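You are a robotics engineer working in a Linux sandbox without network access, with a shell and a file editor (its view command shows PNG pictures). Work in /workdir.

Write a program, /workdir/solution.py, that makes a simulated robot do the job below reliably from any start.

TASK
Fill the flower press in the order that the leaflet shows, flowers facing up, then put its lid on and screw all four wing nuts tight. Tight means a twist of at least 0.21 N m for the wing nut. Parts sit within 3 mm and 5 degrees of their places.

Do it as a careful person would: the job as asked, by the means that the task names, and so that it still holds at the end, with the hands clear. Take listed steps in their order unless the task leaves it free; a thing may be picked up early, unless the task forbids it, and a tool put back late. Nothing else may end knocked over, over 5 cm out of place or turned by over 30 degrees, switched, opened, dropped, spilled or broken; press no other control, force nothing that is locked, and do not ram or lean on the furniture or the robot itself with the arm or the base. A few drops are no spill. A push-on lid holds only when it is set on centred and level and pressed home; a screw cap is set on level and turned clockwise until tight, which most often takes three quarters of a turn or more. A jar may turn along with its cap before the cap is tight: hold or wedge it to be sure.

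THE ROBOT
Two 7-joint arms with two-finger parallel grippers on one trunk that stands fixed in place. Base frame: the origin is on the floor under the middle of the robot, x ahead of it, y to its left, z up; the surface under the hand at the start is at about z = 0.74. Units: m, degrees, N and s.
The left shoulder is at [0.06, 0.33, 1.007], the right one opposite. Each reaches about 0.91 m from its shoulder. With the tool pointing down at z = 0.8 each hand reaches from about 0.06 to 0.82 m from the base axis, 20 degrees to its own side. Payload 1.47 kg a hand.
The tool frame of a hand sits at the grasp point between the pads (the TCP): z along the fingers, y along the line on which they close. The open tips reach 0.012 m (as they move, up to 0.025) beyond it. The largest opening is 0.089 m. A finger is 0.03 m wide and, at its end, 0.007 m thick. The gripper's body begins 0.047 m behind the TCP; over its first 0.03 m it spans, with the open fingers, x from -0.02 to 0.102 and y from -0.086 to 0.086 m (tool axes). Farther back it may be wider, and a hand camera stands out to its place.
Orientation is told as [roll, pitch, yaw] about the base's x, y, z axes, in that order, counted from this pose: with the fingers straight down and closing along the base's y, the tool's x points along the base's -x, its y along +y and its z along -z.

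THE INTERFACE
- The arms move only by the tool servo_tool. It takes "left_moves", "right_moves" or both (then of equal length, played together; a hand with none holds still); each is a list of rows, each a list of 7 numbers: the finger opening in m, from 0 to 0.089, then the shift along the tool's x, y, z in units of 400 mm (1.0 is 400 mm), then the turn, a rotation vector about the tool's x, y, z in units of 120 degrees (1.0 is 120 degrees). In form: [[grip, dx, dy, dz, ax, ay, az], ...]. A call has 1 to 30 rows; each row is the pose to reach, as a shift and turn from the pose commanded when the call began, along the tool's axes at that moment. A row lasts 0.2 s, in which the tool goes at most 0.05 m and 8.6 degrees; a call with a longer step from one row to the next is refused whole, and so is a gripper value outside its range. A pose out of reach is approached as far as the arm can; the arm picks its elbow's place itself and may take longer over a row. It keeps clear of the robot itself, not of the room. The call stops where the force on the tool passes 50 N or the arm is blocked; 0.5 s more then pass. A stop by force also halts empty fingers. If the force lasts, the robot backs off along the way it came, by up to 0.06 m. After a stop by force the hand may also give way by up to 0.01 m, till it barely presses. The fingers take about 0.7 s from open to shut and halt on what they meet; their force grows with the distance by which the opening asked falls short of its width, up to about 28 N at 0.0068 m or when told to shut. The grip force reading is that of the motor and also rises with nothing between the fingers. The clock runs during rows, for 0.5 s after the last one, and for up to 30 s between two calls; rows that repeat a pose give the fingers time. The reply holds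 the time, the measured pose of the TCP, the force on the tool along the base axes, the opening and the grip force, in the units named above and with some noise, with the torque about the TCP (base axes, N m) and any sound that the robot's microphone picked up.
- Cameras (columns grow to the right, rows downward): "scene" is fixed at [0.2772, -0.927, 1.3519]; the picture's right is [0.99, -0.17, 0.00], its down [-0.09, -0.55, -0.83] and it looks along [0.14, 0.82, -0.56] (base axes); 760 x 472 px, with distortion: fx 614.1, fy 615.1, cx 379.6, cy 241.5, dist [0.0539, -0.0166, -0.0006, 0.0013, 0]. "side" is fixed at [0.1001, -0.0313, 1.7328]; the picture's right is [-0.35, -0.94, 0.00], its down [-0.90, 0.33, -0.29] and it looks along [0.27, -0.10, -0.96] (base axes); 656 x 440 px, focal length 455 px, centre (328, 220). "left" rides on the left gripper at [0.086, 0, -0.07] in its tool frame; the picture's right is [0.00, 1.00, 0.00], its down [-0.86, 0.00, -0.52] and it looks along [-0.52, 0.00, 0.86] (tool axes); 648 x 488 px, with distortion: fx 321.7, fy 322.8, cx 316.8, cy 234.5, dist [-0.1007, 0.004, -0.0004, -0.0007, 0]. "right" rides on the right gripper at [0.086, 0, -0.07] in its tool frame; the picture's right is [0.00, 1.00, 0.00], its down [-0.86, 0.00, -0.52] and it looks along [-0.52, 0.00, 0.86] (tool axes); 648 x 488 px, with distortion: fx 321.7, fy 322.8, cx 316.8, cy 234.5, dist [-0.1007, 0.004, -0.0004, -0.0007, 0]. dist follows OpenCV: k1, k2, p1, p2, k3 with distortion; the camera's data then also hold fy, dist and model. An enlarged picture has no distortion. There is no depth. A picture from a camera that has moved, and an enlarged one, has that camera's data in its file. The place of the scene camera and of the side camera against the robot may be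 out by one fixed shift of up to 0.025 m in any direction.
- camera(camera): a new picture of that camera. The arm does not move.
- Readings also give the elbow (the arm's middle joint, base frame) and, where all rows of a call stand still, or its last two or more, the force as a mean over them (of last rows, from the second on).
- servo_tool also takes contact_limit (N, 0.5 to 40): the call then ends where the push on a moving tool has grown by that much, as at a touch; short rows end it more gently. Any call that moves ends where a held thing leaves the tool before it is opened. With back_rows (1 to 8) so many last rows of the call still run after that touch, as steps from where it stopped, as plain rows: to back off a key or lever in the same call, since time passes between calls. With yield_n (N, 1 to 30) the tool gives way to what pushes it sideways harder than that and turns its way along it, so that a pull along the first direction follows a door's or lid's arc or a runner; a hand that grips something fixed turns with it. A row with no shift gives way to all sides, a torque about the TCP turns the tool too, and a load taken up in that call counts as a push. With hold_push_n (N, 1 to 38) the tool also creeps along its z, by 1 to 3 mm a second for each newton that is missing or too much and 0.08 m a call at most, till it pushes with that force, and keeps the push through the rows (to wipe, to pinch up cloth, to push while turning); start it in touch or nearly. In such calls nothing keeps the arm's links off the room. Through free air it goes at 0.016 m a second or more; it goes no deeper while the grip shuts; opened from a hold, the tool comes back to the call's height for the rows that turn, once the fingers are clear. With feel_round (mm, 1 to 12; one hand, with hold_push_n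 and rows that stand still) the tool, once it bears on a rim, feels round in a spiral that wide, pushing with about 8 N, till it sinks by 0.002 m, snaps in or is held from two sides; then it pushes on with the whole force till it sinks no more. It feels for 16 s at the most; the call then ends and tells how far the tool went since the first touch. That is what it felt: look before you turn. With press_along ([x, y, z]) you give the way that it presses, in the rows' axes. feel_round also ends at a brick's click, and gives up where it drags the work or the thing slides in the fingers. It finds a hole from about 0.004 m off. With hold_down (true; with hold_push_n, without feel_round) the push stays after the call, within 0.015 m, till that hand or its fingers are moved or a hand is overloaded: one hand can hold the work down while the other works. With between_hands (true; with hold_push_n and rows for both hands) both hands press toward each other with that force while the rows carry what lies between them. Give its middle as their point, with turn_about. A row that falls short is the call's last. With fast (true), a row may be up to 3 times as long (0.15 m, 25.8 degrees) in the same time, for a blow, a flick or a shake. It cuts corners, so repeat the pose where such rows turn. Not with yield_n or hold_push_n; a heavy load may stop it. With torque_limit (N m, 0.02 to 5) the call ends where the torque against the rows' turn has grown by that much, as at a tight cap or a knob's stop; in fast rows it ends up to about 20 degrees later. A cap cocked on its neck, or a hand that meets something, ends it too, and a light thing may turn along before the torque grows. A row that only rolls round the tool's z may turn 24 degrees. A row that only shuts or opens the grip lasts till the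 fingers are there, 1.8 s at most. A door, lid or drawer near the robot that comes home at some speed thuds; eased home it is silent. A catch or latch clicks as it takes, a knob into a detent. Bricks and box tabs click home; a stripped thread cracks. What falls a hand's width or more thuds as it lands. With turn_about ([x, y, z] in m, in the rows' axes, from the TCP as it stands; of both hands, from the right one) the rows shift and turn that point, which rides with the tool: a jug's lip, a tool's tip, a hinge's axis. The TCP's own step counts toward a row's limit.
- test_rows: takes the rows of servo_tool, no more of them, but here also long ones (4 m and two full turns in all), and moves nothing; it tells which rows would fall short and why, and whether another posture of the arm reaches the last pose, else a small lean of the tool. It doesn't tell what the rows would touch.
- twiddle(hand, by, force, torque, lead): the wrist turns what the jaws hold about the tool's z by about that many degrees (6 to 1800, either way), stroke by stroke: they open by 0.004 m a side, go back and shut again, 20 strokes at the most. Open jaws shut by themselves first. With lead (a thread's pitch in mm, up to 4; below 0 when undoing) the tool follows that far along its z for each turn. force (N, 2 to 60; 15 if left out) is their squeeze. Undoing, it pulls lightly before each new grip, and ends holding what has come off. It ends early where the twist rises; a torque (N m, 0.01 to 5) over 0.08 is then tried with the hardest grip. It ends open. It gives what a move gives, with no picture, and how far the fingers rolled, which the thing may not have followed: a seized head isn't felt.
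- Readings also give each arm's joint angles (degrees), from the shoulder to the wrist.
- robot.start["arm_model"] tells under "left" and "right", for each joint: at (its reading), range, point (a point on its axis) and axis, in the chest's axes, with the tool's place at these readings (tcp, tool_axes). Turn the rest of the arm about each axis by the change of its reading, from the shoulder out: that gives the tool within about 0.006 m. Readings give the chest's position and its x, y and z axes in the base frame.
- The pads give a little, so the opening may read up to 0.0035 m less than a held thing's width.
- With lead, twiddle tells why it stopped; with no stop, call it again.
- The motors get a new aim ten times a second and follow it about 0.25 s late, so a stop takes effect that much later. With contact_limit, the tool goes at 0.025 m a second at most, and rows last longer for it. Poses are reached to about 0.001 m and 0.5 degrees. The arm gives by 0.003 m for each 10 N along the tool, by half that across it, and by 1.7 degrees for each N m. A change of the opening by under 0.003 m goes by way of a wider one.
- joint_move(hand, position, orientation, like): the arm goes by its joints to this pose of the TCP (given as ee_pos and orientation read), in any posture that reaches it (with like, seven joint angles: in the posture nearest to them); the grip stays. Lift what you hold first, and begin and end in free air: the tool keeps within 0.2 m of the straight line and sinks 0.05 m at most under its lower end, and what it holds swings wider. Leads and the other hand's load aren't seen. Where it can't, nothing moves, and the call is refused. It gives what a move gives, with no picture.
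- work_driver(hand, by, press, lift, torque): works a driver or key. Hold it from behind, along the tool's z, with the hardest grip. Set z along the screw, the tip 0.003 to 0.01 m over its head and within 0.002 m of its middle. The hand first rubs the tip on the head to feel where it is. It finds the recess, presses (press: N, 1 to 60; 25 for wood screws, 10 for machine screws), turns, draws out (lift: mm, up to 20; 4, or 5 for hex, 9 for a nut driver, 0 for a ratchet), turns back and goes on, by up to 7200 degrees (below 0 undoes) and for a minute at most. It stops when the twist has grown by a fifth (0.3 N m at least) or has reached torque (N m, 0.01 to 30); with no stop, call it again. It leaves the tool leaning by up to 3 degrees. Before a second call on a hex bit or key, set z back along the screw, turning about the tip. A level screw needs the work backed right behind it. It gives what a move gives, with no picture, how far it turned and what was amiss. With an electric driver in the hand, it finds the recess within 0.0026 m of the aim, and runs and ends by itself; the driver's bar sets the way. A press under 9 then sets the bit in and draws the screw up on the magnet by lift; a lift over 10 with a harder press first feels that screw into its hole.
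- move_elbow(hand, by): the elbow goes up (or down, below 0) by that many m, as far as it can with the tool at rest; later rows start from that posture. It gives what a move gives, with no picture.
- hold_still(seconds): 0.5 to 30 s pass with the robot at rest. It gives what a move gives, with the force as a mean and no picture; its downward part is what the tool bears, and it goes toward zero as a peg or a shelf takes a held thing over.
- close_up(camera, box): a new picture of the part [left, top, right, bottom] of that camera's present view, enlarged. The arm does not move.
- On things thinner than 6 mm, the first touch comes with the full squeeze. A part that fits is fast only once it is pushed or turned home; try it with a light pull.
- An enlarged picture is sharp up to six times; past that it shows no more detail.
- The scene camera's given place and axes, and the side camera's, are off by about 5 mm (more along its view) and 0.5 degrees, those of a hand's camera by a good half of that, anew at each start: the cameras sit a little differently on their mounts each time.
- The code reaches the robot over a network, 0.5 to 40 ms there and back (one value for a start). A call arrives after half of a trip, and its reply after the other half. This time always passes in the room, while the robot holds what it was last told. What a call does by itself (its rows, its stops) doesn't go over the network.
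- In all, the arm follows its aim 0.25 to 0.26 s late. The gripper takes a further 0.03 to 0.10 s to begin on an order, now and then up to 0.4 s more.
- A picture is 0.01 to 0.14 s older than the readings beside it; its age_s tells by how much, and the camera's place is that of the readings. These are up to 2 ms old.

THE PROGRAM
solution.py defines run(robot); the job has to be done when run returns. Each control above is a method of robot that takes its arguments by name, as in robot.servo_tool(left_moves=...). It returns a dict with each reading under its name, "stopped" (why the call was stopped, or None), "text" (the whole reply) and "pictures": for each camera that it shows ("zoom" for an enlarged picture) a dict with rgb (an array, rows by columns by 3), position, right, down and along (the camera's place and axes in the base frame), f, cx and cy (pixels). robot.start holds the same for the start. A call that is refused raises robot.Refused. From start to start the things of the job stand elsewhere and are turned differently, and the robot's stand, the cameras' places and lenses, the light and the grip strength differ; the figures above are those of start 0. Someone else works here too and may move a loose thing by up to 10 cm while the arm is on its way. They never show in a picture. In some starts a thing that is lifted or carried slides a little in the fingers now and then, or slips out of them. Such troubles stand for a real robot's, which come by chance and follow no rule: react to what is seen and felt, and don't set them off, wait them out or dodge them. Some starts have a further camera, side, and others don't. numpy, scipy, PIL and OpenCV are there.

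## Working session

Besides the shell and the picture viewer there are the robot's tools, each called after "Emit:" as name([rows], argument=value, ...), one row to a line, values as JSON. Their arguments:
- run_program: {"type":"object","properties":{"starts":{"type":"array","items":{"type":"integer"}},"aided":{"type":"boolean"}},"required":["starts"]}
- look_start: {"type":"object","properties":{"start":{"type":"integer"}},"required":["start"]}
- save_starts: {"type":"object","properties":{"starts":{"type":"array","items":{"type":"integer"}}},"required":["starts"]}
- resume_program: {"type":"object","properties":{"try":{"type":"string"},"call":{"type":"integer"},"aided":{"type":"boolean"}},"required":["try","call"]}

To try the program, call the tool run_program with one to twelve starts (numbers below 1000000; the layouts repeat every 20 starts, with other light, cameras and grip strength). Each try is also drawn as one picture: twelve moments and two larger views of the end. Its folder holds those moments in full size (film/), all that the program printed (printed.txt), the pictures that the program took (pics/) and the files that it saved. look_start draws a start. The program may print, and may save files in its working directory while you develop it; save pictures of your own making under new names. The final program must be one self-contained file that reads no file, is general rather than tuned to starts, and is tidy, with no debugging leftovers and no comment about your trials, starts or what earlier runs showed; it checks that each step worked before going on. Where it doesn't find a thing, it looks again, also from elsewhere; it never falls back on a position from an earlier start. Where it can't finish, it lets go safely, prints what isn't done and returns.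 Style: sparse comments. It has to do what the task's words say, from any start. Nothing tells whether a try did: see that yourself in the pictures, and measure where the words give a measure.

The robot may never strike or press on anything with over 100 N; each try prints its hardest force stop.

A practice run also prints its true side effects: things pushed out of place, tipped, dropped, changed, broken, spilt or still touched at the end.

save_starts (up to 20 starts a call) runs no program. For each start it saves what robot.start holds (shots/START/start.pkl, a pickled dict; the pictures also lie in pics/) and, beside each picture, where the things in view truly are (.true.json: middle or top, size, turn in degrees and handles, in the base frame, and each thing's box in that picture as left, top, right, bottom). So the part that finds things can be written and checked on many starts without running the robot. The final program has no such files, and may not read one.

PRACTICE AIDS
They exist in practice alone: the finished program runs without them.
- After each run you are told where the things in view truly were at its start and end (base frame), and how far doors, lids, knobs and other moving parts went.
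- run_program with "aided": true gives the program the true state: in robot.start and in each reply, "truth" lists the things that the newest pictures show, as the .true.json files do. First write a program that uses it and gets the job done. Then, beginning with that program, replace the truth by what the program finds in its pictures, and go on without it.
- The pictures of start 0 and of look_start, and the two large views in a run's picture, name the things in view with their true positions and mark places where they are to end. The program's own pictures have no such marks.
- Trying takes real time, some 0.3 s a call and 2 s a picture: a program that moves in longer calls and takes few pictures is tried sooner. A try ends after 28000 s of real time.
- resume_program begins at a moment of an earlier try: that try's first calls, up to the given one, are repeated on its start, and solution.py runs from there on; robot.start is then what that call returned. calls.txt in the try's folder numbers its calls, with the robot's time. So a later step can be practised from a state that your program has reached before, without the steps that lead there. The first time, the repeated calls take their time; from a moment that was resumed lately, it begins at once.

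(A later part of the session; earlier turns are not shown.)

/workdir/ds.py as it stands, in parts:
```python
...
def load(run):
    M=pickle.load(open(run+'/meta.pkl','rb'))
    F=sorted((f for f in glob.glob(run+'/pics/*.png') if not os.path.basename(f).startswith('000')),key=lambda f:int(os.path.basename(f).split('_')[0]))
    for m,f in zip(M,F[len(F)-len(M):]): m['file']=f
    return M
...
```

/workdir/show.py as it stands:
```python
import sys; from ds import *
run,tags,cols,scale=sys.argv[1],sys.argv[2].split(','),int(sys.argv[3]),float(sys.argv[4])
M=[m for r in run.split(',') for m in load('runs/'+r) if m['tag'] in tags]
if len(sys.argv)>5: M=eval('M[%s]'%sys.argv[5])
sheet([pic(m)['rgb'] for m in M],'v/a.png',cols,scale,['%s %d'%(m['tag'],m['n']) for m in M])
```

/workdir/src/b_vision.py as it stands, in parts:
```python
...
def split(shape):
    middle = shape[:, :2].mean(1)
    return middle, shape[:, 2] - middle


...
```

```bash
cd /workdir && grep -vE "fly|settle|gauge|calibrate|overhead|sheet_grip" runs/027_start123/log.txt | cut -c1-230 | tail -60
```

```text
  #164 t324  ['right hand out of reach, approached as far as the arm can: row 2 (row 2: the arm is stretched; short by 0.031 m and 0.0 degrees)']
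TROUBLE in pluck_sheet the right arm did not get through: out of reach q [-27 -18  -1 119   0  79 -58] [ -61   82   60   22   10  129 -106]
TROUBLE in place_sheet the right arm did not get through: out of reach q [-27 -18  -1 119   0  79 -58] [ -61   82   60   22   10  129 -106]
 #165 t326 let_go () -> None
  #167 t329 see_sheets (right (fern) 1) -> (P(538.1,-549.0,808.3|-0.3,-90.0,-0.3))
OFFSET GRIP
  #170 t335  ['right hand out of reach, approached as far as the arm can: row 2 (row 2: the arm is stretched; short by 0.021 m and 0.0 degrees)']
TROUBLE in pluck_sheet the right arm did not get through: out of reach q [-26 -18  -1 119   0  79 -58] [ -59   84   60   19    9  130 -106]
TROUBLE in place_sheet the right arm did not get through: out of reach q [-26 -18  -1 119   0  79 -58] [ -59   84   60   19    9  130 -106]
 #171 t337 let_go () -> None
  #173 t340 see_sheets (right (fern) 1) -> (P(538.4,-549.3,808.3|-0.3,-90.0,-0.3))
OFFSET GRIP
  #176 t348  ['right hand out of reach, approached as far as the arm can: row 2 (row 2: the arm is stretched; short by 0.032 m and 0.0 degrees)']
TROUBLE in pluck_sheet the right arm did not get through: out of reach q [-26 -18  -1 119   0  79 -58] [ -59   79   44   22   23  130 -109]
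TROUBLE in place_sheet the right arm did not get through: out of reach q [-26 -18  -1 119   0  79 -58] [ -59   79   44   22   23  130 -109]
 #177 t350 let_go () -> None
  #179 t353 see_sheets (right (fern) 1) -> (P(538.1,-549.2,808.3|-0.2,-90.0,-0.2))
OFFSET GRIP
  #182 t359  ['right hand out of reach, approached as far as the arm can: row 2 (row 2: the arm is stretched; short by 0.031 m and 0.0 degrees)']
TROUBLE in pluck_sheet the right arm did not get through: out of reach q [-26 -18  -1 119   0  79 -58] [ -60   86   81   18   -7  131 -101]
TROUBLE in place_sheet the right arm did not get through: out of reach q [-26 -18  -1 119   0  79 -58] [ -60   86   81   18   -7  131 -101]
 #183 t361 let_go () -> None
  #185 t364 see_sheets (right (fern) 1) -> (P(538.2,-548.9,808.3|-0.2,-90.0,-0.2))
OFFSET GRIP
  #188 t370  ['right hand out of reach, approached as far as the arm can: row 2 (row 2: the arm is stretched; short by 0.031 m and 0.0 degrees)']
TROUBLE in pluck_sheet the right arm did not get through: out of reach q [-26 -18  -1 119   0  79 -58] [ -62   81   60   26   10  128 -106]
TROUBLE in place_sheet the right arm did not get through: out of reach q [-26 -18  -1 119   0  79 -58] [ -62   81   60   26   10  128 -106]
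TROUBLE in add_sheet the right arm did not get through: out of reach q [-26 -18  -1 119   0  79 -58] [ -62   81   60   26   10  128 -106]
Traceback (most recent call last):
  File "solution.py", line 1697, in run
    try: (MAIN or _run)(S)
         ~~~~~~~~~~~~~~^^^
  File "solution.py", line 1624, in MAIN
    job.add_sheet(order[k], order[k:].count(order[k]))
    ~~~~~~~~~~~~~^^^^^^^^^^^^^^^^^^^^^^^^^^^^^^^^^^^^^
  File "solution.py", line 1654, in g
    try: r = f(*a, **k)
             ~^^^^^^^^^
  File "solution.py", line 1217, in add_sheet
    self.retry(self.place_sheet, kind, count, thickness, tries=10)
    ~~~~~~~~~~^^^^^^^^^^^^^^^^^^^^^^^^^^^^^^^^^^^^^^^^^^^^^^^^^^^^
  File "solution.py", line 841, in retry
    return step(*arguments)
  File "solution.py", line 1654, in g
    try: r = f(*a, **k)
             ~^^^^^^^^^
  File "solution.py", line 1206, in place_sheet
    taken = arm, self.pluck_sheet(arm, max(standing, key=lambda sheet: sheet.p[0]))
                 ~~~~~~~~~~~~~~~~^^^^^^^^^^^^^^^^^^^^^^^^^^^^^^^^^^^^^^^^^^^^^^^^^^
  File "solution.py", line 1654, in g
    try: r = f(*a, **k)
             ~^^^^^^^^^
  File "solution.py", line 978, in pluck_sheet
    arm.move(Pose(grasp.p * (1, 1, 0) + (sheet.p[2] + 0.085) * Z, grasp.R), opening=0.026)
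    ~~~~~~~~^^^^^^^^^^^^^^^^^^^^^^^^^^^^^^^^^^^^^^^^^^^^^^^^^^^^^^^^^^^^^^^^^^^^^^^^^^^^^^
  File "solution.py", line 229, in move
    raise Trouble(f"the {self.name} arm did not get through: {self.stopped or 'out of reach'}")
<run_path>.Trouble: the right arm did not get through: out of reach

END t372 real 492 calls 189
```

View /workdir/runs/027_start123/film.png

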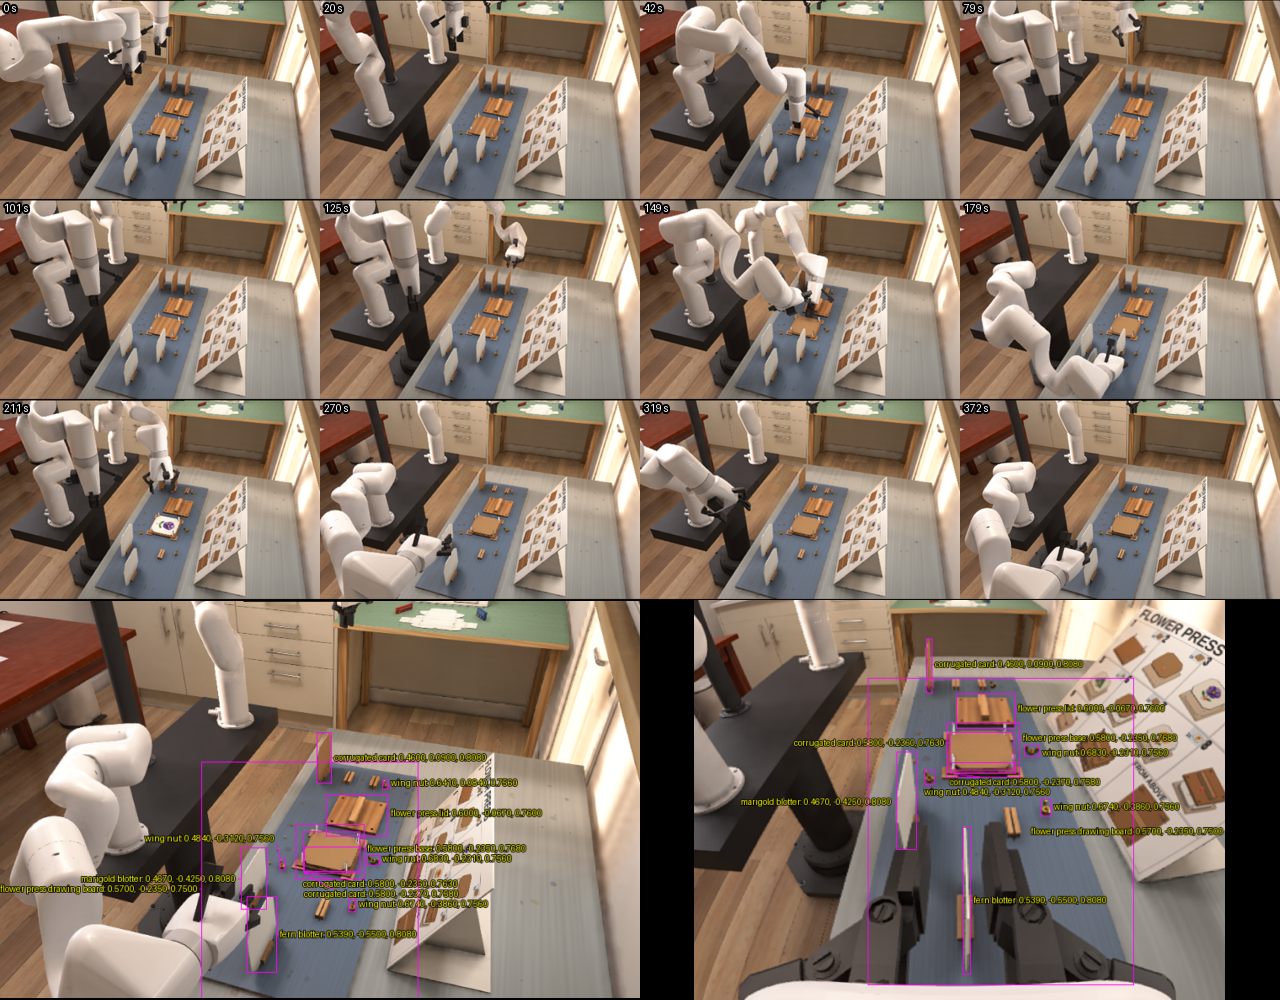

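```bash
cd /workdir && grep -vE "fly|settle|gauge|calibrate|overhead|sheet_grip" runs/027_start127/log.txt | cut -c1-220 | head -60
```

```text
#12 t21 find_press () -> None
  #22 t46 stopped in row 11 (right hand): the force on the tool change 
  #37 t84 stopped in row 12 (left hand): the force on the tool changed 
 #48 t108 find_lid () -> P(19.7,167.9,-0.3|-0.4,0.2,179.9)
 #53 t122 see_sheets (right (card pansy card fern card marigold) 3) -> (P(515.8,-211.0,808.4|-0.3,-90.0,-0.3) P(439.3,-351.1,808.4|-0.7,-90.0,-0.7) P(365.2,-224.3,808.4|-0.3,-90.0,-0.3))
 #58 t133 see_sheets (left (card pansy card fern card marigold) 3) -> (P(436.8,289.3,807.4|0.3,-90.0,0.3) P(361.4,290.0,807.4|0.4,-90.0,0.4) P(510.4,288.8,807.4|-1.1,-90.0,-1.1))
#58 t133 take_stock ((card pansy card fern card marigold)) -> None
N 0
  #60 t135 see_sheets (left (card) 3) -> (P(436.7,289.3,807.4|0.3,-90.0,0.3) P(361.6,290.0,807.4|0.6,-90.0,0.6) P(510.3,288.8,807.4|-1.1,-90.0,-1.1))
  #66 t146 pluck_sheet (left P(510.3,288.8,807.4|-1.1,-90.0,-1.1)) -> P(6.6,-0.0,72.3|-89.8,6.5,6.5)
DROP f 0.95 P(488.3,7.8,842.3|25.0,-0.3,-0.2)
TROUBLE in carry_sheet own drop q [ -7  20  10 122  67  73 -46] [-26 -18  -2 119  -1  79 -57]
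TROUBLE in place_sheet own drop q [ -7  20  10 122  67  73 -46] [-26 -18  -2 119  -1  79 -57]
 #70 t153 let_go () -> None
  #76 t164 see_sheets (left (card) 3) -> (P(434.9,289.4,807.4|-1.3,-90.0,-1.3) P(361.8,290.2,807.4|0.6,-90.0,0.6))
  #105 t229 retrieve_sheet (card 0.003 (P(0.0,0.0,0.0|0.0,0.0,0.0) P(0.0,0.0,0.0|0.0,0.0,90.0) P(0.0,0.0,0.0|0.0,0.0,-90.0) P(0.0,0.0,0.0|0.0,0.0,180.0) P(0.0,0.0,0.0|0.0,180.0,0.0) P(0.0,0.0,0.0|127.3,127.3,0.0) P(0.0,0
  #116 t260 stopped in row 11 (right hand): the force on the tool change 
     press z 794.7 -> 793.5 xy [ 0.4806 -0.0349] F [0.  0.  0.6] [-2.3 -0.7  2.4] M [0.11 0.   0.07]
   #118 t267 drag (P(-6.4,-6.3,3.0|0.0,0.0,0.1) P(0.0,0.0,3.0|0.0,0.0,0.0)) -> None
TROUBLE in see_top the card does not lie face up in the press q [  2  -4  37 134  13  30 -22] [-27 -18  -1 119   0  79 -58]
TROUBLE in place_sheet the card does not lie face up in the press q [  2  -4  37 134  13  30 -22] [-27 -18  -1 119   0  79 -58]
 #124 t279 let_go () -> None
  #130 t291 see_sheets (left (card) 3) -> (P(434.8,289.4,807.4|-1.2,-90.0,-1.2) P(361.5,290.2,807.4|0.4,-90.0,0.4))
  #165 t368 retrieve_sheet (card 0.003 (P(0.0,0.0,0.0|0.0,0.0,0.0) P(0.0,0.0,0.0|0.0,0.0,90.0) P(0.0,0.0,0.0|0.0,0.0,-90.0) P(0.0,0.0,0.0|0.0,0.0,180.0) P(0.0,0.0,0.0|0.0,180.0,0.0) P(0.0,0.0,0.0|127.3,127.3,0.0) P(0.0,0
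TROUBLE in see_top the card does not lie face up in the press q [ -1  -4  40 134  14  30 -22] [-24 -18  -3 119  -1  79 -57]
TROUBLE in place_sheet the card does not lie face up in the press q [ -1  -4  40 134  14  30 -22] [-24 -18  -3 119  -1  79 -57]
 #171 t385 let_go () -> None
  #177 t397 see_sheets (left (card) 3) -> (P(434.8,288.9,807.4|-0.9,-90.0,-0.9) P(359.6,289.5,807.4|-0.9,-90.0,-0.9))
  #212 t472 retrieve_sheet (card 0.003 (P(0.0,0.0,0.0|0.0,0.0,0.0) P(0.0,0.0,0.0|0.0,0.0,90.0) P(0.0,0.0,0.0|0.0,0.0,-90.0) P(0.0,0.0,0.0|0.0,0.0,180.0) P(0.0,0.0,0.0|0.0,180.0,0.0) P(0.0,0.0,0.0|127.3,127.3,0.0) P(0.0,0
TROUBLE in see_top the card does not lie face up in the press q [ -1  -5  40 134  14  31 -22] [-24 -18  -3 119  -1  79 -57]
TROUBLE in place_sheet the card does not lie face up in the press q [ -1  -5  40 134  14  31 -22] [-24 -18  -3 119  -1  79 -57]
 #218 t488 let_go () -> None
  #224 t500 see_sheets (left (card) 3) -> (P(435.0,289.2,807.4|-1.1,-90.0,-1.1) P(361.8,290.0,807.4|0.6,-90.0,0.6))
  #255 t567 retrieve_sheet (card 0.003 (P(0.0,0.0,0.0|0.0,0.0,0.0) P(0.0,0.0,0.0|0.0,0.0,90.0) P(0.0,0.0,0.0|0.0,0.0,-90.0) P(0.0,0.0,0.0|0.0,0.0,180.0) P(0.0,0.0,0.0|0.0,180.0,0.0) P(0.0,0.0,0.0|127.3,127.3,0.0) P(0.0,0
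TROUBLE in see_top the card does not lie face up in the press q [ -1  -3  40 133  13  31 -22] [-24 -18  -3 119  -1  79 -57]
TROUBLE in place_sheet the card does not lie face up in the press q [ -1  -3  40 133  13  31 -22] [-24 -18  -3 119  -1  79 -57]
 #260 t582 let_go () -> None
  #266 t594 see_sheets (left (card) 3) -> (P(434.7,289.1,807.4|-1.2,-90.0,-1.2) P(361.6,289.9,807.4|0.6,-90.0,0.6))
  #295 t656 retrieve_sheet (card 0.003 (P(0.0,0.0,0.0|0.0,0.0,0.0) P(0.0,0.0,0.0|0.0,0.0,90.0) P(0.0,0.0,0.0|0.0,0.0,-90.0) P(0.0,0.0,0.0|0.0,0.0,180.0) P(0.0,0.0,0.0|0.0,180.0,0.0) P(0.0,0.0,0.0|127.3,127.3,0.0) P(0.0,0
TROUBLE in see_top the card does not lie face up in the press q [ -1  -4  40 134  14  30 -22] [-24 -18  -3 119  -1  79 -57]
TROUBLE in place_sheet the card does not lie face up in the press q [ -1  -4  40 134  14  30 -22] [-24 -18  -3 119  -1  79 -57]
 #301 t673 let_go () -> None
  #308 t687 see_sheets (left (card) 3) -> (P(434.6,289.4,807.4|-1.3,-90.0,-1.3) P(361.4,290.1,807.4|0.3,-90.0,0.3))
  #350 t778 retrieve_sheet (card 0.003 (P(0.0,0.0,0.0|0.0,0.0,0.0) P(0.0,0.0,0.0|0.0,0.0,90.0) P(0.0,0.0,0.0|0.0,0.0,-90.0) P(0.0,0.0,0.0|0.0,0.0,180.0) P(0.0,0.0,0.0|0.0,180.0,0.0) P(0.0,0.0,0.0|127.3,127.3,0.0) P(0.0,0
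TROUBLE in see_top the card does not lie face up in the press q [ -1  -4  40 134  14  31 -23] [-24 -19  -3 119  -1  79 -57]
TROUBLE in place_sheet the card does not lie face up in the press q [ -1  -4  40 134  14  31 -23] [-24 -19  -3 119  -1  79 -57]
 #355 t793 let_go () -> None
  #361 t805 see_sheets (left (card) 3) -> (P(434.9,289.2,807.4|-1.1,-90.0,-1.1) P(361.7,290.0,807.4|0.6,-90.0,0.6))
  #390 t868 retrieve_sheet (card 0.003 (P(0.0,0.0,0.0|0.0,0.0,0.0) P(0.0,0.0,0.0|0.0,0.0,90.0) P(0.0,0.0,0.0|0.0,0.0,-90.0) P(0.0,0.0,0.0|0.0,0.0,180.0) P(0.0,0.0,0.0|0.0,180.0,0.0) P(0.0,0.0,0.0|127.3,127.3,0.0) P(0.0,0
TROUBLE in see_top the card does not lie face up in the press q [ -1  -3  40 133  12  31 -21] [-25 -18  -3 119  -1  79 -57]
TROUBLE in place_sheet the card does not lie face up in the press q [ -1  -3  40 133  12  31 -21] [-25 -18  -3 119  -1  79 -57]
 #395 t881 let_go () -> None
  #402 t894 see_sheets (left (card) 3) -> (P(434.8,289.1,807.4|-1.2,-90.0,-1.2) P(361.7,289.9,807.4|0.5,-90.0,0.5))
  #431 t954 retrieve_sheet (card 0.003 (P(0.0,0.0,0.0|0.0,0.0,0.0) P(0.0,0.0,0.0|0.0,0.0,90.0) P(0.0,0.0,0.0|0.0,0.0,-90.0) P(0.0,0.0,0.0|0.0,0.0,180.0) P(0.0,0.0,0.0|0.0,180.0,0.0) P(0.0,0.0,0.0|127.3,127.3,0.0) P(0.0,0
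TROUBLE in see_top the card does not lie face up in the press q [ -1  -4  40 133  14  31 -23] [-25 -18  -3 119  -1  79 -57]
TROUBLE in place_sheet the card does not lie face up in the press q [ -1  -4  40 133  14  31 -23] [-25 -18  -3 119  -1  79 -57]
 #436 t967 let_go () -> None
  #442 t978 see_sheets (left (card) 3) -> (P(435.1,289.2,807.4|-1.1,-90.0,-1.1) P(361.7,290.0,807.4|0.4,-90.0,0.4))
  #471 t1035 retrieve_sheet (card 0.003 (P(0.0,0.0,0.0|0.0,0.0,0.0) P(0.0,0.0,0.0|0.0,0.0,90.0) P(0.0,0.0,0.0|0.0,0.0,-90.0) P(0.0,0.0,0.0|0.0,0.0,180.0) P(0.0,0.0,0.0|0.0,180.0,0.0) P(0.0,0.0,0.0|127.3,127.3,0.0) P(0.0,
TROUBLE in see_top the card does not lie face up in the press q [ -2  -4  40 134  13  30 -22] [-24 -18  -3 119  -1  79 -57]
```

```bash
cd /workdir && grep -E "^N|DROP|OFFSET|LOOSE|TROUBLE|hand_over|drag|scoop_sheet|put_in|TRUTH|  #[0-9]+ t[0-9]+ [a-z]+ [a-z]" runs/027_start130/log.txt | grep -vE "in (place_sheet|retrieve_sheet)" | cut -c1-200 | head -90
```

```text
  #22 t46 stopped in row 12 (right hand): the force on the tool change 
N 3
  #74 t158 put_in (left P(6.7,0.0,71.7|-89.8,6.4,6.4) 0.003 (P(0.0,0.0,0.0|0.0,0.0,0.0) P(0.0,0.0,0.0|0.0,0.0,90.0) P(0.0,0.0,0.0|0.0,0.0,-90.0) P(0.0,0.0,0.0|0.0,0.0,180.0) P(0.0,0.0,0.0|0.0,180.0,0.
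   TRUTH [0.63, -0.185, 0.768] -90.0 card -1,-1,1 y-90 t0
  #100 t209 put_in (right P(30.2,0.0,62.4|88.3,20.4,-20.4) 0.002 (P(0.0,0.0,0.0|0.0,0.0,0.0))) -> right
   TRUTH [0.63, -0.185, 0.768] -90.0 pans -1,1,4 y-91 t0 | card -1,-1,1 y-90 t0
   #134 t280 hand_over (left P(-24.6,0.0,64.7|-89.8,7.1,7.1) 0.003) -> P(11.1,0.0,70.2|89.5,11.0,-11.0)
  #139 t290 stopped in row 8 (right hand): the force on the tool changed 
  #150 t306 put_in (left P(7.8,0.0,71.7|-89.8,6.4,6.4) 0.003 (P(0.0,0.0,0.0|0.0,0.0,0.0) P(0.0,0.0,0.0|0.0,0.0,90.0) P(0.0,0.0,0.0|0.0,0.0,-90.0) P(0.0,0.0,0.0|0.0,0.0,180.0) P(0.0,0.0,0.0|0.0,180.0,0
TROUBLE in see_top the card does not lie face up in the press q [ 44  36  -5  79  10  46 -17] [-27 -18  -1 119   0  79 -57]
   LOOSE rel [-1.  9. 25.] yaw 2 tilt 14 | truth card -2,9,23 y-87 t14
   #182 t378 scoop_sheet (P(-1.3,8.5,24.8|10.2,-9.5,2.5) 0.003 (P(0.0,0.0,0.0|0.0,0.0,0.0) P(0.0,0.0,0.0|0.0,0.0,90.0) P(0.0,0.0,0.0|0.0,0.0,-90.0) P(0.0,0.0,0.0|0.0,0.0,180.0) P(0.0,0.0,0.0|0.0,180.0
  #193 t397 put_in (left P(0.0,0.0,72.2|-90.0,0.0,0.0) 0.003 (P(0.0,0.0,0.0|0.0,0.0,0.0) P(0.0,0.0,0.0|0.0,0.0,90.0) P(0.0,0.0,0.0|0.0,0.0,-90.0) P(0.0,0.0,0.0|0.0,0.0,180.0) P(0.0,0.0,0.0|0.0,180.0,0
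TROUBLE in see_top the card does not lie face up in the press q [-27 -18  -1 119   0  80 -58] [  7   2   5 127   8  31 -18]
   LOOSE rel [ 7. 30. 28.] yaw 16 tilt 20 | truth card 6,29,26 y-74 t20
   #252 t525 scoop_sheet (P(6.8,29.5,27.8|2.2,-19.6,15.4) 0.003 (P(0.0,0.0,0.0|0.0,0.0,0.0) P(0.0,0.0,0.0|0.0,0.0,90.0) P(0.0,0.0,0.0|0.0,0.0,-90.0) P(0.0,0.0,0.0|0.0,0.0,180.0) P(0.0,0.0,0.0|0.0,180.
   #272 t571 hand_over (right P(-23.2,-0.0,69.6|90.0,-1.6,1.6) 0.003) -> P(-0.9,0.0,71.7|-90.0,-0.1,-0.1)
  #283 t590 put_in (right P(-20.0,0.0,72.2|-90.0,0.0,0.0) 0.003 (P(0.0,0.0,0.0|0.0,0.0,0.0) P(0.0,0.0,0.0|0.0,0.0,90.0) P(0.0,0.0,0.0|0.0,0.0,-90.0) P(0.0,0.0,0.0|0.0,0.0,180.0) P(0.0,0.0,0.0|0.0,180.
TROUBLE in see_top the card does not lie face up in the press q [-27 -18  -1 119   0  79 -58] [  6   2   6 127   8  31 -18]
TROUBLE in see_top the card does not lie face up in the press q [ 22  39  26  78 -17  47  -3] [-25 -18  -3 119  -1  79 -57]
TROUBLE in see_top the card does not lie face up in the press q [ 20  39  28  78 -18  47  -2] [-27 -18  -1 119   0  79 -58]
   LOOSE rel [13. 38. 29.] yaw 26 tilt 36 | truth card 12,38,28 y116 t143
   #436 t918 scoop_sheet (P(12.7,38.4,29.3|-35.5,-8.3,25.0) 0.003 (P(0.0,0.0,0.0|0.0,0.0,0.0) P(0.0,0.0,0.0|0.0,0.0,90.0) P(0.0,0.0,0.0|0.0,0.0,-90.0) P(0.0,0.0,0.0|0.0,0.0,180.0) P(0.0,0.0,0.0|0.0,18
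  #447 t941 put_in (left P(-0.0,0.0,72.2|69.3,-69.3,69.3) 0.003 (P(0.0,0.0,0.0|0.0,0.0,0.0) P(0.0,0.0,0.0|0.0,0.0,90.0) P(0.0,0.0,0.0|0.0,0.0,-90.0) P(0.0,0.0,0.0|0.0,0.0,180.0) P(0.0,0.0,0.0|0.0,180.
TROUBLE in see_top the card does not lie face up in the press q [-27 -18  -1 119   0  79 -58] [  7   2   5 127   8  31 -18]
   LOOSE rel [13. 41. 28.] yaw 28 tilt 35 | truth card 12,40,27 y-152 t35
   #507 t1065 scoop_sheet (P(12.8,41.0,28.3|-33.8,-8.4,27.4) 0.003 (P(0.0,0.0,0.0|0.0,0.0,0.0) P(0.0,0.0,0.0|0.0,0.0,90.0) P(0.0,0.0,0.0|0.0,0.0,-90.0) P(0.0,0.0,0.0|0.0,0.0,180.0) P(0.0,0.0,0.0|0.0,1
  #520 t1092 put_in (left P(0.0,0.0,72.2|-69.3,-69.3,-69.3) 0.003 (P(0.0,0.0,0.0|0.0,0.0,0.0) P(0.0,0.0,0.0|0.0,0.0,90.0) P(0.0,0.0,0.0|0.0,0.0,-90.0) P(0.0,0.0,0.0|0.0,0.0,180.0) P(0.0,0.0,0.0|0.0,18
TROUBLE in see_top the card does not lie face up in the press q [-27 -18   0 119   0  79 -58] [  7   2   5 127   8  31 -18]
   LOOSE rel [ 3. 26. 27.] yaw 10 tilt 18 | truth card 2,25,25 y100 t19
   #579 t1211 scoop_sheet (P(3.0,25.8,27.0|1.5,-18.5,10.2) 0.003 (P(0.0,0.0,0.0|0.0,0.0,0.0) P(0.0,0.0,0.0|0.0,0.0,90.0) P(0.0,0.0,0.0|0.0,0.0,-90.0) P(0.0,0.0,0.0|0.0,0.0,180.0) P(0.0,0.0,0.0|0.0,180
   #599 t1258 hand_over (right P(-22.5,0.0,69.2|90.0,-1.1,1.1) 0.003) -> P(-0.7,0.0,72.3|-90.0,0.1,0.1)
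  #610 t1277 put_in (right P(-20.0,0.0,72.2|-90.0,0.0,0.0) 0.003 (P(0.0,0.0,0.0|0.0,0.0,0.0) P(0.0,0.0,0.0|0.0,0.0,90.0) P(0.0,0.0,0.0|0.0,0.0,-90.0) P(0.0,0.0,0.0|0.0,0.0,180.0) P(0.0,0.0,0.0|0.0,180
TROUBLE in see_top the card does not lie face up in the press q [-26 -18  -1 119   0  80 -58] [  7   2   5 127   7  31 -18]
   LOOSE rel [ 4. 27. 27.] yaw 11 tilt 19 | truth card 4,26,26 y-79 t161
   #665 t1391 scoop_sheet (P(4.5,26.8,27.4|1.7,-18.6,10.9) 0.003 (P(0.0,0.0,0.0|0.0,0.0,0.0) P(0.0,0.0,0.0|0.0,0.0,90.0) P(0.0,0.0,0.0|0.0,0.0,-90.0) P(0.0,0.0,0.0|0.0,0.0,180.0) P(0.0,0.0,0.0|0.0,180
  #676 t1413 put_in (left P(20.0,0.0,72.2|0.0,127.3,-127.3) 0.003 (P(0.0,0.0,0.0|0.0,0.0,0.0) P(0.0,0.0,0.0|0.0,0.0,90.0) P(0.0,0.0,0.0|0.0,0.0,-90.0) P(0.0,0.0,0.0|0.0,0.0,180.0) P(0.0,0.0,0.0|0.0,18
TROUBLE in see_top the card does not lie face up in the press q [-27 -18  -1 119   0  79 -58] [  7   2   6 127   8  32 -18]
   LOOSE rel [-7.  8. 24.] yaw -6 tilt 13 | truth card -8,8,23 y-94 t13
   #710 t1487 scoop_sheet (P(-6.9,7.7,24.5|9.1,-9.8,-5.3) 0.003 (P(0.0,0.0,0.0|0.0,0.0,0.0) P(0.0,0.0,0.0|0.0,0.0,90.0) P(0.0,0.0,0.0|0.0,0.0,-90.0) P(0.0,0.0,0.0|0.0,0.0,180.0) P(0.0,0.0,0.0|0.0,180.
  #721 t1507 put_in (left P(0.0,0.0,72.2|-90.0,0.0,0.0) 0.003 (P(0.0,0.0,0.0|0.0,0.0,0.0) P(0.0,0.0,0.0|0.0,0.0,90.0) P(0.0,0.0,0.0|0.0,0.0,-90.0) P(0.0,0.0,0.0|0.0,0.0,180.0) P(0.0,0.0,0.0|0.0,180.0,
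TROUBLE in see_top the card does not lie face up in the press q [-27 -18  -1 119   0  79 -58] [  7   2   5 127   7  32 -18]
TROUBLE in add_sheet the card does not lie face up in the press q [-27 -18  -1 119   0  79 -58] [  7   2   5 127   7  32 -18]
```

```bash
cd /workdir && awk '/#110 |#10[0-9] t2[12]/,/#182 t378/' runs/027_start130/log.txt | grep -vE "gauge|calibrate" | sed 's/(P(0.0,0.0,0.0|0.0,0.0,0.0).*))/TURNS/' | cut -c1-200 | head -50; python3 show.py 027_start130 see_in_hand,overhead 5 0.45 '4:19'
```

```text
   #105 t217 overhead (left) -> view
  #105 t217 see_top (left pansy 0.005 0.63) -> None
   TRUTH [0.63, -0.185, 0.768] -90.0 pans -1,1,4 y-91 t0 | card -1,-1,1 y-90 t0
 #105 t217 place_sheet (pansy 1 0.002) -> None
#105 t217 add_sheet (pansy 1) -> None
  #107 t223 see_sheets (left (card) 2) -> (P(584.3,140.4,807.8|-0.6,-90.0,-0.6) P(510.9,140.6,807.8|0.8,-90.0,0.8))
   #107 t223 sheet_grip (left P(584.3,140.4,807.8|-0.6,-90.0,-0.6)) -> P(585.3,212.3,811.1|74.5,-75.5,64.8)
     fly left t227 [ -28   25   17  104   69   92 -129] err 1.2
  #113 t235 pluck_sheet (left P(584.3,140.4,807.8|-0.6,-90.0,-0.6)) -> P(7.8,0.0,71.7|-89.8,6.4,6.4)
  #114 t239  ['heard: thud, thud']
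  #114 t239 carry_sheet (left P(7.8,0.0,71.7|-89.8,6.4,6.4) 0.003) -> None
   #117 t244 see_in_hand (left P(7.8,0.0,71.7|-89.8,6.4,6.4) 0.003) -> P(-24.6,0.0,64.7|-89.8,7.1,7.1)
     fly right t253 [-28 -18   0 119   0  79 -58] err 0.5
     fly left t256 [-38  18  45 120  76  86 -42] err 1.6
    #125 t262 see_in_hand (left P(-24.6,0.0,64.7|-89.8,7.1,7.1) 0.003) -> P(-25.0,0.0,65.7|-89.8,7.1,7.1)
     fly left t280 [-27 -18  -1 119   0  79 -57] err 1.2
   #134 t280 hand_over (left P(-24.6,0.0,64.7|-89.8,7.1,7.1) 0.003) -> P(11.1,0.0,70.2|89.5,11.0,-11.0)
   #137 t287 see_in_hand (right P(11.1,0.0,70.2|89.5,11.0,-11.0) 0.003) -> P(10.4,-0.0,70.1|89.5,11.0,-11.0)
  #139 t290 stopped in row 8 (right hand): the force on the tool changed 
   #139 t290 lay_sheet (right P(10.4,-0.0,70.1|89.5,11.0,-11.0) 0.003) -> False
   #142 t293 see_in_hand (right P(10.4,-0.0,70.1|89.5,11.0,-11.0) 0.003) -> P(12.5,-0.0,72.6|89.5,11.5,-11.5)
   #150 t306 lay_sheet (right P(12.5,-0.0,72.6|89.5,11.5,-11.5) 0.003) -> True
  #150 t306 put_in (left P(7.8,0.0,71.7|-89.8,6.4,6.4) 0.003 TURNS -> right
     fly right t310 [-27 -18  -1 119   0  79 -57] err 0.5
   #155 t314 overhead (left) -> view
TROUBLE in see_top the card does not lie face up in the press q [ 44  36  -5  79  10  46 -17] [-27 -18  -1 119   0  79 -57]
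TROUBLE in place_sheet the card does not lie face up in the press q [ 44  36  -5  79  10  46 -17] [-27 -18  -1 119   0  79 -57]
 #155 t314 let_go () -> None
  #161 t326 see_sheets (left (card) 2) -> ()
   LOOSE rel [-1.  9. 25.] yaw 2 tilt 14 | truth card -2,9,23 y-87 t14
     fly left t362 [-27 -18  -1 119   0  79 -57] err 0.9
     settle 2 [ 0.5 -0.1  0.1] [  4  51  32  92  70  27 -44] F [ 0.4  0.  -0.3]
   #182 t378 scoop_sheet (P(-1.3,8.5,24.8|10.2,-9.5,2.5) 0.003 TURNS
```

View /workdir/v/a.png

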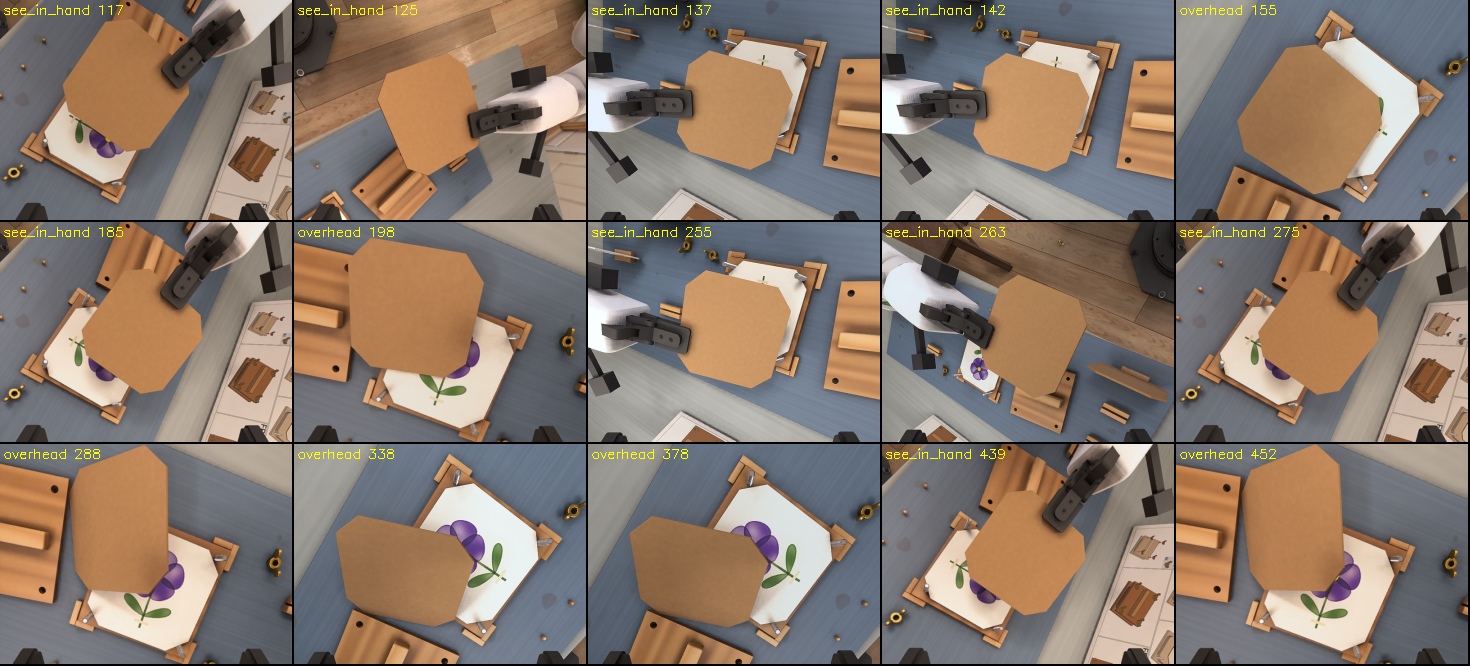

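```bash
cd /workdir && sed -n 108,118p runs/027_start130/calls.txt | cut -c1-300; ls runs/027_start130/film; python3 - <<'E'
import pickle,numpy as np
M=pickle.load(open('runs/027_start130/meta.pkl','rb'))
for m in M:
    if 100<=m['n']<=165 and 'truth' in m['reply']:
        print(m['n'],m['tag'],' | '.join('%s %s y%d t%d'%(t['name'].split()[-1][:5],np.round(np.array(t['centre'])*1000).astype(int).tolist(),t['yaw'],t['tilt']) for t in m['reply']['truth']))
E
```

```text
108 224.8 s servo_tool
109 226.9 s joint_move
110 228.1 s servo_tool
111 232.2 s servo_tool
112 233.3 s servo_tool
113 234.9 s servo_tool
114 238.9 s servo_tool
115 239.7 s servo_tool
116 243.5 s servo_tool
117 243.5 s close_up
118 249.8 s servo_tool
00_0s.png
01_43s.png
02_112s.png
03_168s.png
04_235s.png
05_326s.png
06_516s.png
07_713s.png
08_900s.png
09_1052s.png
10_1300s.png
11_1516s.png
105 overhead card [510, 140, 808] y-90 t90 | blott [629, -184, 761] y-91 t0 | card [585, 140, 808] y-90 t90 | blott [590, -500, 808] y-90 t90 | card [629, -186, 758] y-90 t0 | blott [515, -375, 808] y-90 t90 | lid [626, -12, 760] y99 t0 | nut [701, -302, 756] y-156 t0 | nut [557, -341, 756] y-37 t0 | nut [448, -105, 748] y-153 t0 | nut [565, -286, 756] y71 t0 | base [630, -185, 768] y-90 t0 | board [620, -185, 750] y-90 t0 | leafl [919, -105, 873] y-86 t0
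107 see_sheets card [510, 140, 808] y-90 t90 | blott [629, -184, 761] y-91 t0 | card [585, 140, 808] y-90 t90 | blott [590, -500, 808] y-90 t90 | card [629, -186, 758] y-90 t0 | blott [515, -375, 808] y-90 t90 | lid [626, -12, 760] y99 t0 | nut [701, -302, 756] y-156 t0 | nut [557, -341, 756] y-37 t0 | nut [448, -105, 748] y-153 t0 | nut [565, -286, 756] y71 t0 | base [630, -185, 768] y-90 t0 | board [620, -185, 750] y-90 t0
117 see_in_hand card [464, 110, 808] y-86 t90 | blott [605, -205, 761] y-87 t0 | card [598, -172, 847] y-89 t25 | blott [587, -522, 808] y-86 t90 | card [605, -207, 758] y-86 t0 | blott [502, -403, 808] y-86 t91 | lid [591, -34, 760] y103 t0 | nut [684, -317, 756] y-152 t0 | nut [543, -366, 756] y-33 t0 | nut [147, -561, 6] y71 t90 | nut [548, -311, 756] y75 t0 | base [605, -206, 768] y-86 t0 | board [596, -206, 750] y-86 t0 | leafl [919, -105, 873] y-86 t0
125 see_in_hand card [464, 110, 808] y-86 t90 | blott [605, -205, 761] y-87 t0 | card [451, -1, 970] y-93 t0 | blott [587, -522, 808] y-86 t90 | card [605, -207, 758] y-86 t0 | blott [502, -403, 808] y-86 t91 | lid [591, -34, 760] y103 t0 | nut [684, -317, 756] y-152 t0 | nut [543, -366, 756] y-33 t0 | nut [147, -561, 6] y71 t90 | nut [548, -311, 756] y75 t0 | base [605, -206, 768] y-86 t0 | board [596, -206, 750] y-86 t0
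137 see_in_hand card [464, 110, 808] y-86 t90 | blott [605, -205, 761] y-87 t0 | card [630, -188, 845] y-90 t25 | blott [587, -522, 808] y-86 t90 | card [605, -207, 758] y-86 t0 | blott [502, -403, 808] y-86 t91 | lid [591, -34, 760] y103 t0 | nut [684, -317, 756] y-152 t0 | nut [543, -366, 756] y-33 t0 | nut [147, -561, 6] y71 t90 | nut [548, -311, 756] y75 t0 | base [605, -206, 768] y-86 t0 | board [596, -206, 750] y-86 t0 | leafl [919, -105, 873] y-86 t0
142 see_in_hand card [464, 110, 808] y-86 t90 | blott [605, -205, 761] y-87 t0 | card [630, -185, 840] y-90 t25 | blott [587, -522, 808] y-86 t90 | card [605, -207, 758] y-86 t0 | blott [502, -403, 808] y-86 t91 | lid [591, -34, 760] y103 t0 | nut [684, -317, 756] y-152 t0 | nut [543, -366, 756] y-33 t0 | nut [147, -561, 6] y71 t90 | nut [548, -311, 756] y75 t0 | base [605, -206, 768] y-86 t0 | board [596, -206, 750] y-86 t0 | leafl [919, -105, 873] y-86 t0
155 overhead card [464, 110, 808] y-86 t90 | blott [606, -208, 761] y-87 t0 | card [629, -176, 780] y-87 t14 | blott [587, -522, 808] y-86 t90 | card [606, -208, 758] y-86 t0 | blott [502, -403, 808] y-86 t91 | lid [591, -34, 760] y103 t0 | nut [684, -317, 756] y-152 t0 | nut [543, -366, 756] y-33 t0 | nut [147, -561, 6] y71 t90 | nut [548, -311, 756] y75 t0 | base [605, -206, 768] y-86 t0 | board [596, -206, 750] y-86 t0 | leafl [919, -105, 873] y-86 t0
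157 see_sheets card [464, 110, 808] y-86 t90 | blott [606, -208, 761] y-87 t0 | card [629, -176, 780] y-87 t14 | blott [587, -522, 808] y-86 t90 | card [606, -208, 758] y-86 t0 | blott [502, -403, 808] y-86 t91 | lid [591, -34, 760] y103 t0 | nut [684, -317, 756] y-152 t0 | nut [543, -366, 756] y-33 t0 | nut [147, -561, 6] y71 t90 | nut [548, -311, 756] y75 t0 | base [605, -206, 768] y-86 t0 | board [596, -206, 750] y-86 t0
159 see_sheets card [464, 110, 808] y-86 t90 | blott [606, -208, 761] y-87 t0 | card [629, -176, 780] y-87 t14 | blott [587, -522, 808] y-86 t90 | card [606, -208, 758] y-86 t0 | blott [502, -403, 808] y-86 t91 | lid [591, -34, 760] y103 t0 | nut [684, -317, 756] y-152 t0 | nut [543, -366, 756] y-33 t0 | nut [147, -561, 6] y71 t90 | nut [548, -311, 756] y75 t0
161 see_sheets card [464, 110, 808] y-86 t90 | blott [606, -208, 761] y-87 t0 | card [629, -176, 780] y-87 t14 | blott [587, -522, 808] y-86 t90 | card [606, -208, 758] y-86 t0 | blott [502, -403, 808] y-86 t91 | lid [591, -34, 760] y103 t0 | nut [684, -317, 756] y-152 t0 | nut [543, -366, 756] y-33 t0 | nut [147, -561, 6] y71 t90 | nut [548, -311, 756] y75 t0 | base [605, -206, 768] y-86 t0 | board [596, -206, 750] y-86 t0
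163 retrieve_sheet card [464, 110, 808] y-86 t90 | blott [606, -208, 761] y-87 t0 | card [629, -176, 780] y-87 t14 | blott [587, -522, 808] y-86 t90 | card [606, -208, 758] y-86 t0 | blott [502, -403, 808] y-86 t91 | lid [591, -34, 760] y103 t0 | nut [684, -317, 756] y-152 t0 | nut [543, -366, 756] y-33 t0 | nut [147, -561, 6] y71 t90 | nut [548, -311, 756] y75 t0 | base [605, -206, 768] y-86 t0 | board [596, -206, 750] y-86 t0
165 retrieve_sheet card [464, 110, 808] y-86 t90 | blott [606, -208, 761] y-87 t0 | card [629, -176, 780] y-87 t14 | blott [587, -522, 808] y-86 t90 | card [606, -208, 758] y-86 t0 | blott [502, -403, 808] y-86 t91 | lid [591, -34, 760] y103 t0 | nut [684, -317, 756] y-152 t0 | nut [543, -366, 756] y-33 t0 | nut [147, -561, 6] y71 t90 | nut [548, -311, 756] y75 t0 | base [605, -206, 768] y-86 t0 | board [596, -206, 750] y-86 t0
```

View /workdir/runs/027_start130/film.png

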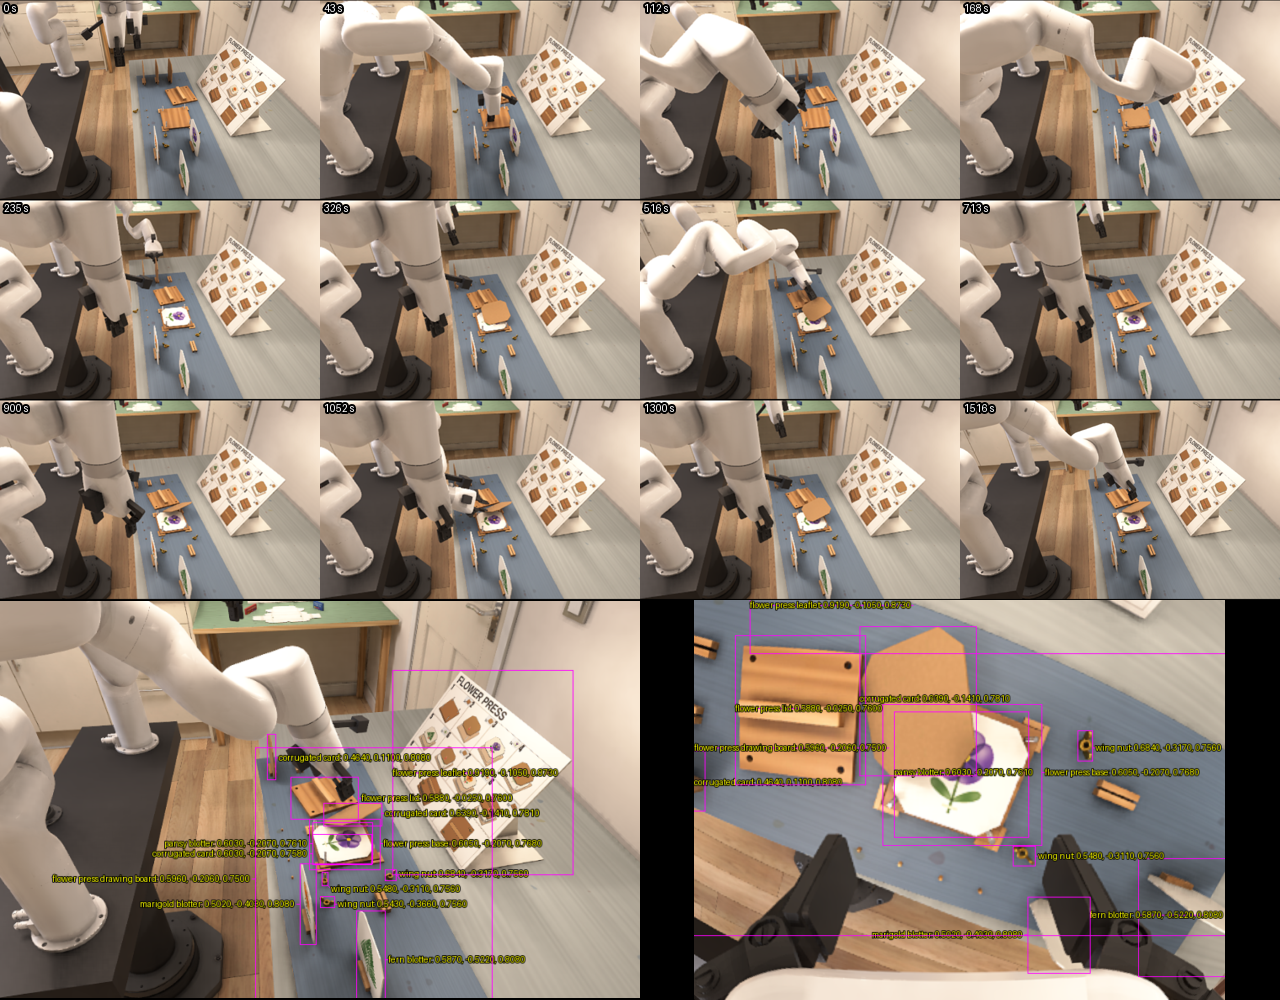

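```bash
cd /workdir && python3 mkcal.py 027_start127 027_start130 027_start120 027_start124 027_start122 027_start125 027_start126 027_start121 027_start129 2>&1 | tail -3; cat tv.py ds.py mkcal.py; python3 show.py 027_start127 retrieve_sheet,overhead 5 0.45 '0:15'
```

```text
import sys,time,glob; sys.path.insert(0,'/workdir')
from ds import *
src=open('/workdir/src/a_core.py').read()+open('/workdir/src/b_vision.py').read()
exec(compile(src,'src','exec'))
np.set_printoptions(precision=2,suppress=True,linewidth=200)
RUNS=['/workdir/runs/013_start8']+['/workdir/runs/014_start%d'%s for s in (1,4,5,6,7,12,15,18,19)]
def truth(M):
    T={}
    for m in M:
        for t in m['reply']['truth']: T[(t['name'],tuple(t['centre']))]=t
    return list(T.values())
def base_of(M):
    C=np.array([t for t in truth(M) if 'base' in t['name']][0]['centre']); C[2]=0.757; return C
def draw(V,shape,col=(255,0,255),im=None):
    im=V.rgb.copy() if im is None else im
    for a,b in V.project(shape[:,:2]): cv2.line(im,tuple(int(v*16) for v in a),tuple(int(v*16) for v in b),col,1,cv2.LINE_8,4)
    return im
CAL=pickle.load(open('/workdir/cal.pkl','rb')) if os.path.exists('/workdir/cal.pkl') else {}
def view(r,m): return View(pic(m),Pose(*CAL[r,m['cam']]))
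C2=pickle.load(open('/workdir/cal2.pkl','rb')) if os.path.exists('/workdir/cal2.pkl') else {}
def view(r,m): c=C2[r,m['cam']]; return View(pic(m),Pose(*c[:2]),c[2])
def basep(r,cam='right'): return Pose(*C2[r,cam][3:])
import pickle,glob,cv2,numpy as np,os
def load(run):
    M=pickle.load(open(run+'/meta.pkl','rb'))
    F=sorted((f for f in glob.glob(run+'/pics/*.png') if not os.path.basename(f).startswith('000')),key=lambda f:int(os.path.basename(f).split('_')[0]))
    for m,f in zip(M,F[len(F)-len(M):]): m['file']=f
    return M
def pic(m):
    p=dict(m['pic']); p['rgb']=cv2.cvtColor(cv2.imread(m['file']),cv2.COLOR_BGR2RGB); return p
def sheet(ims,out,cols,scale=1.0,labels=None):
    o=[]
    for i,im in enumerate(ims):
        im=np.nan_to_num(np.asarray(im,np.float32)).clip(0,255).astype(np.uint8)
        if im.ndim==2: im=cv2.cvtColor(im,cv2.COLOR_GRAY2RGB)
        im=cv2.resize(im,None,fx=scale,fy=scale,interpolation=cv2.INTER_AREA if scale<1 else cv2.INTER_CUBIC)
        if labels: cv2.putText(im,str(labels[i]),(3,14),0,0.45,(255,255,0),1)
        o.append(im)
    H=max(i.shape[0] for i in o); W=max(i.shape[1] for i in o)
    o=[cv2.copyMakeBorder(i,0,H-i.shape[0]+2,0,W-i.shape[1]+2,0) for i in o]
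    while len(o)%cols: o.append(np.zeros_like(o[0]))
    cv2.imwrite(out,np.vstack([np.hstack(o[i:i+cols]) for i in range(0,len(o),cols)])[...,::-1])
from tv import *
C2=pickle.load(open('cal2.pkl','rb')) if os.path.exists('cal2.pkl') else {}
for r in RUNS+sorted(glob.glob('/workdir/runs/01[78]_*'))+['/workdir/runs/'+a for a in sys.argv[1:]]:
    if (r,'right') in C2: continue
    M=load(r)
    for cam in ('right','left'):
        V=[View(pic(m)) for m in M if m['tag'] in('gauge','cal') and m['cam']==cam][:4]
        try: C=base_of(M[:12])
        except Exception: C=find_base(View(pic([m for m in M if m['tag']=='find_press'][-1]))).p*(1,1,0)+(0,0,.757)
        mount,base=calibrate(V,Pose(C),0.2); C2[r,cam]=(mount.p,mount.R,colour_balance(V,base),base.p,base.R)
pickle.dump(C2,open('cal2.pkl','wb'))
```

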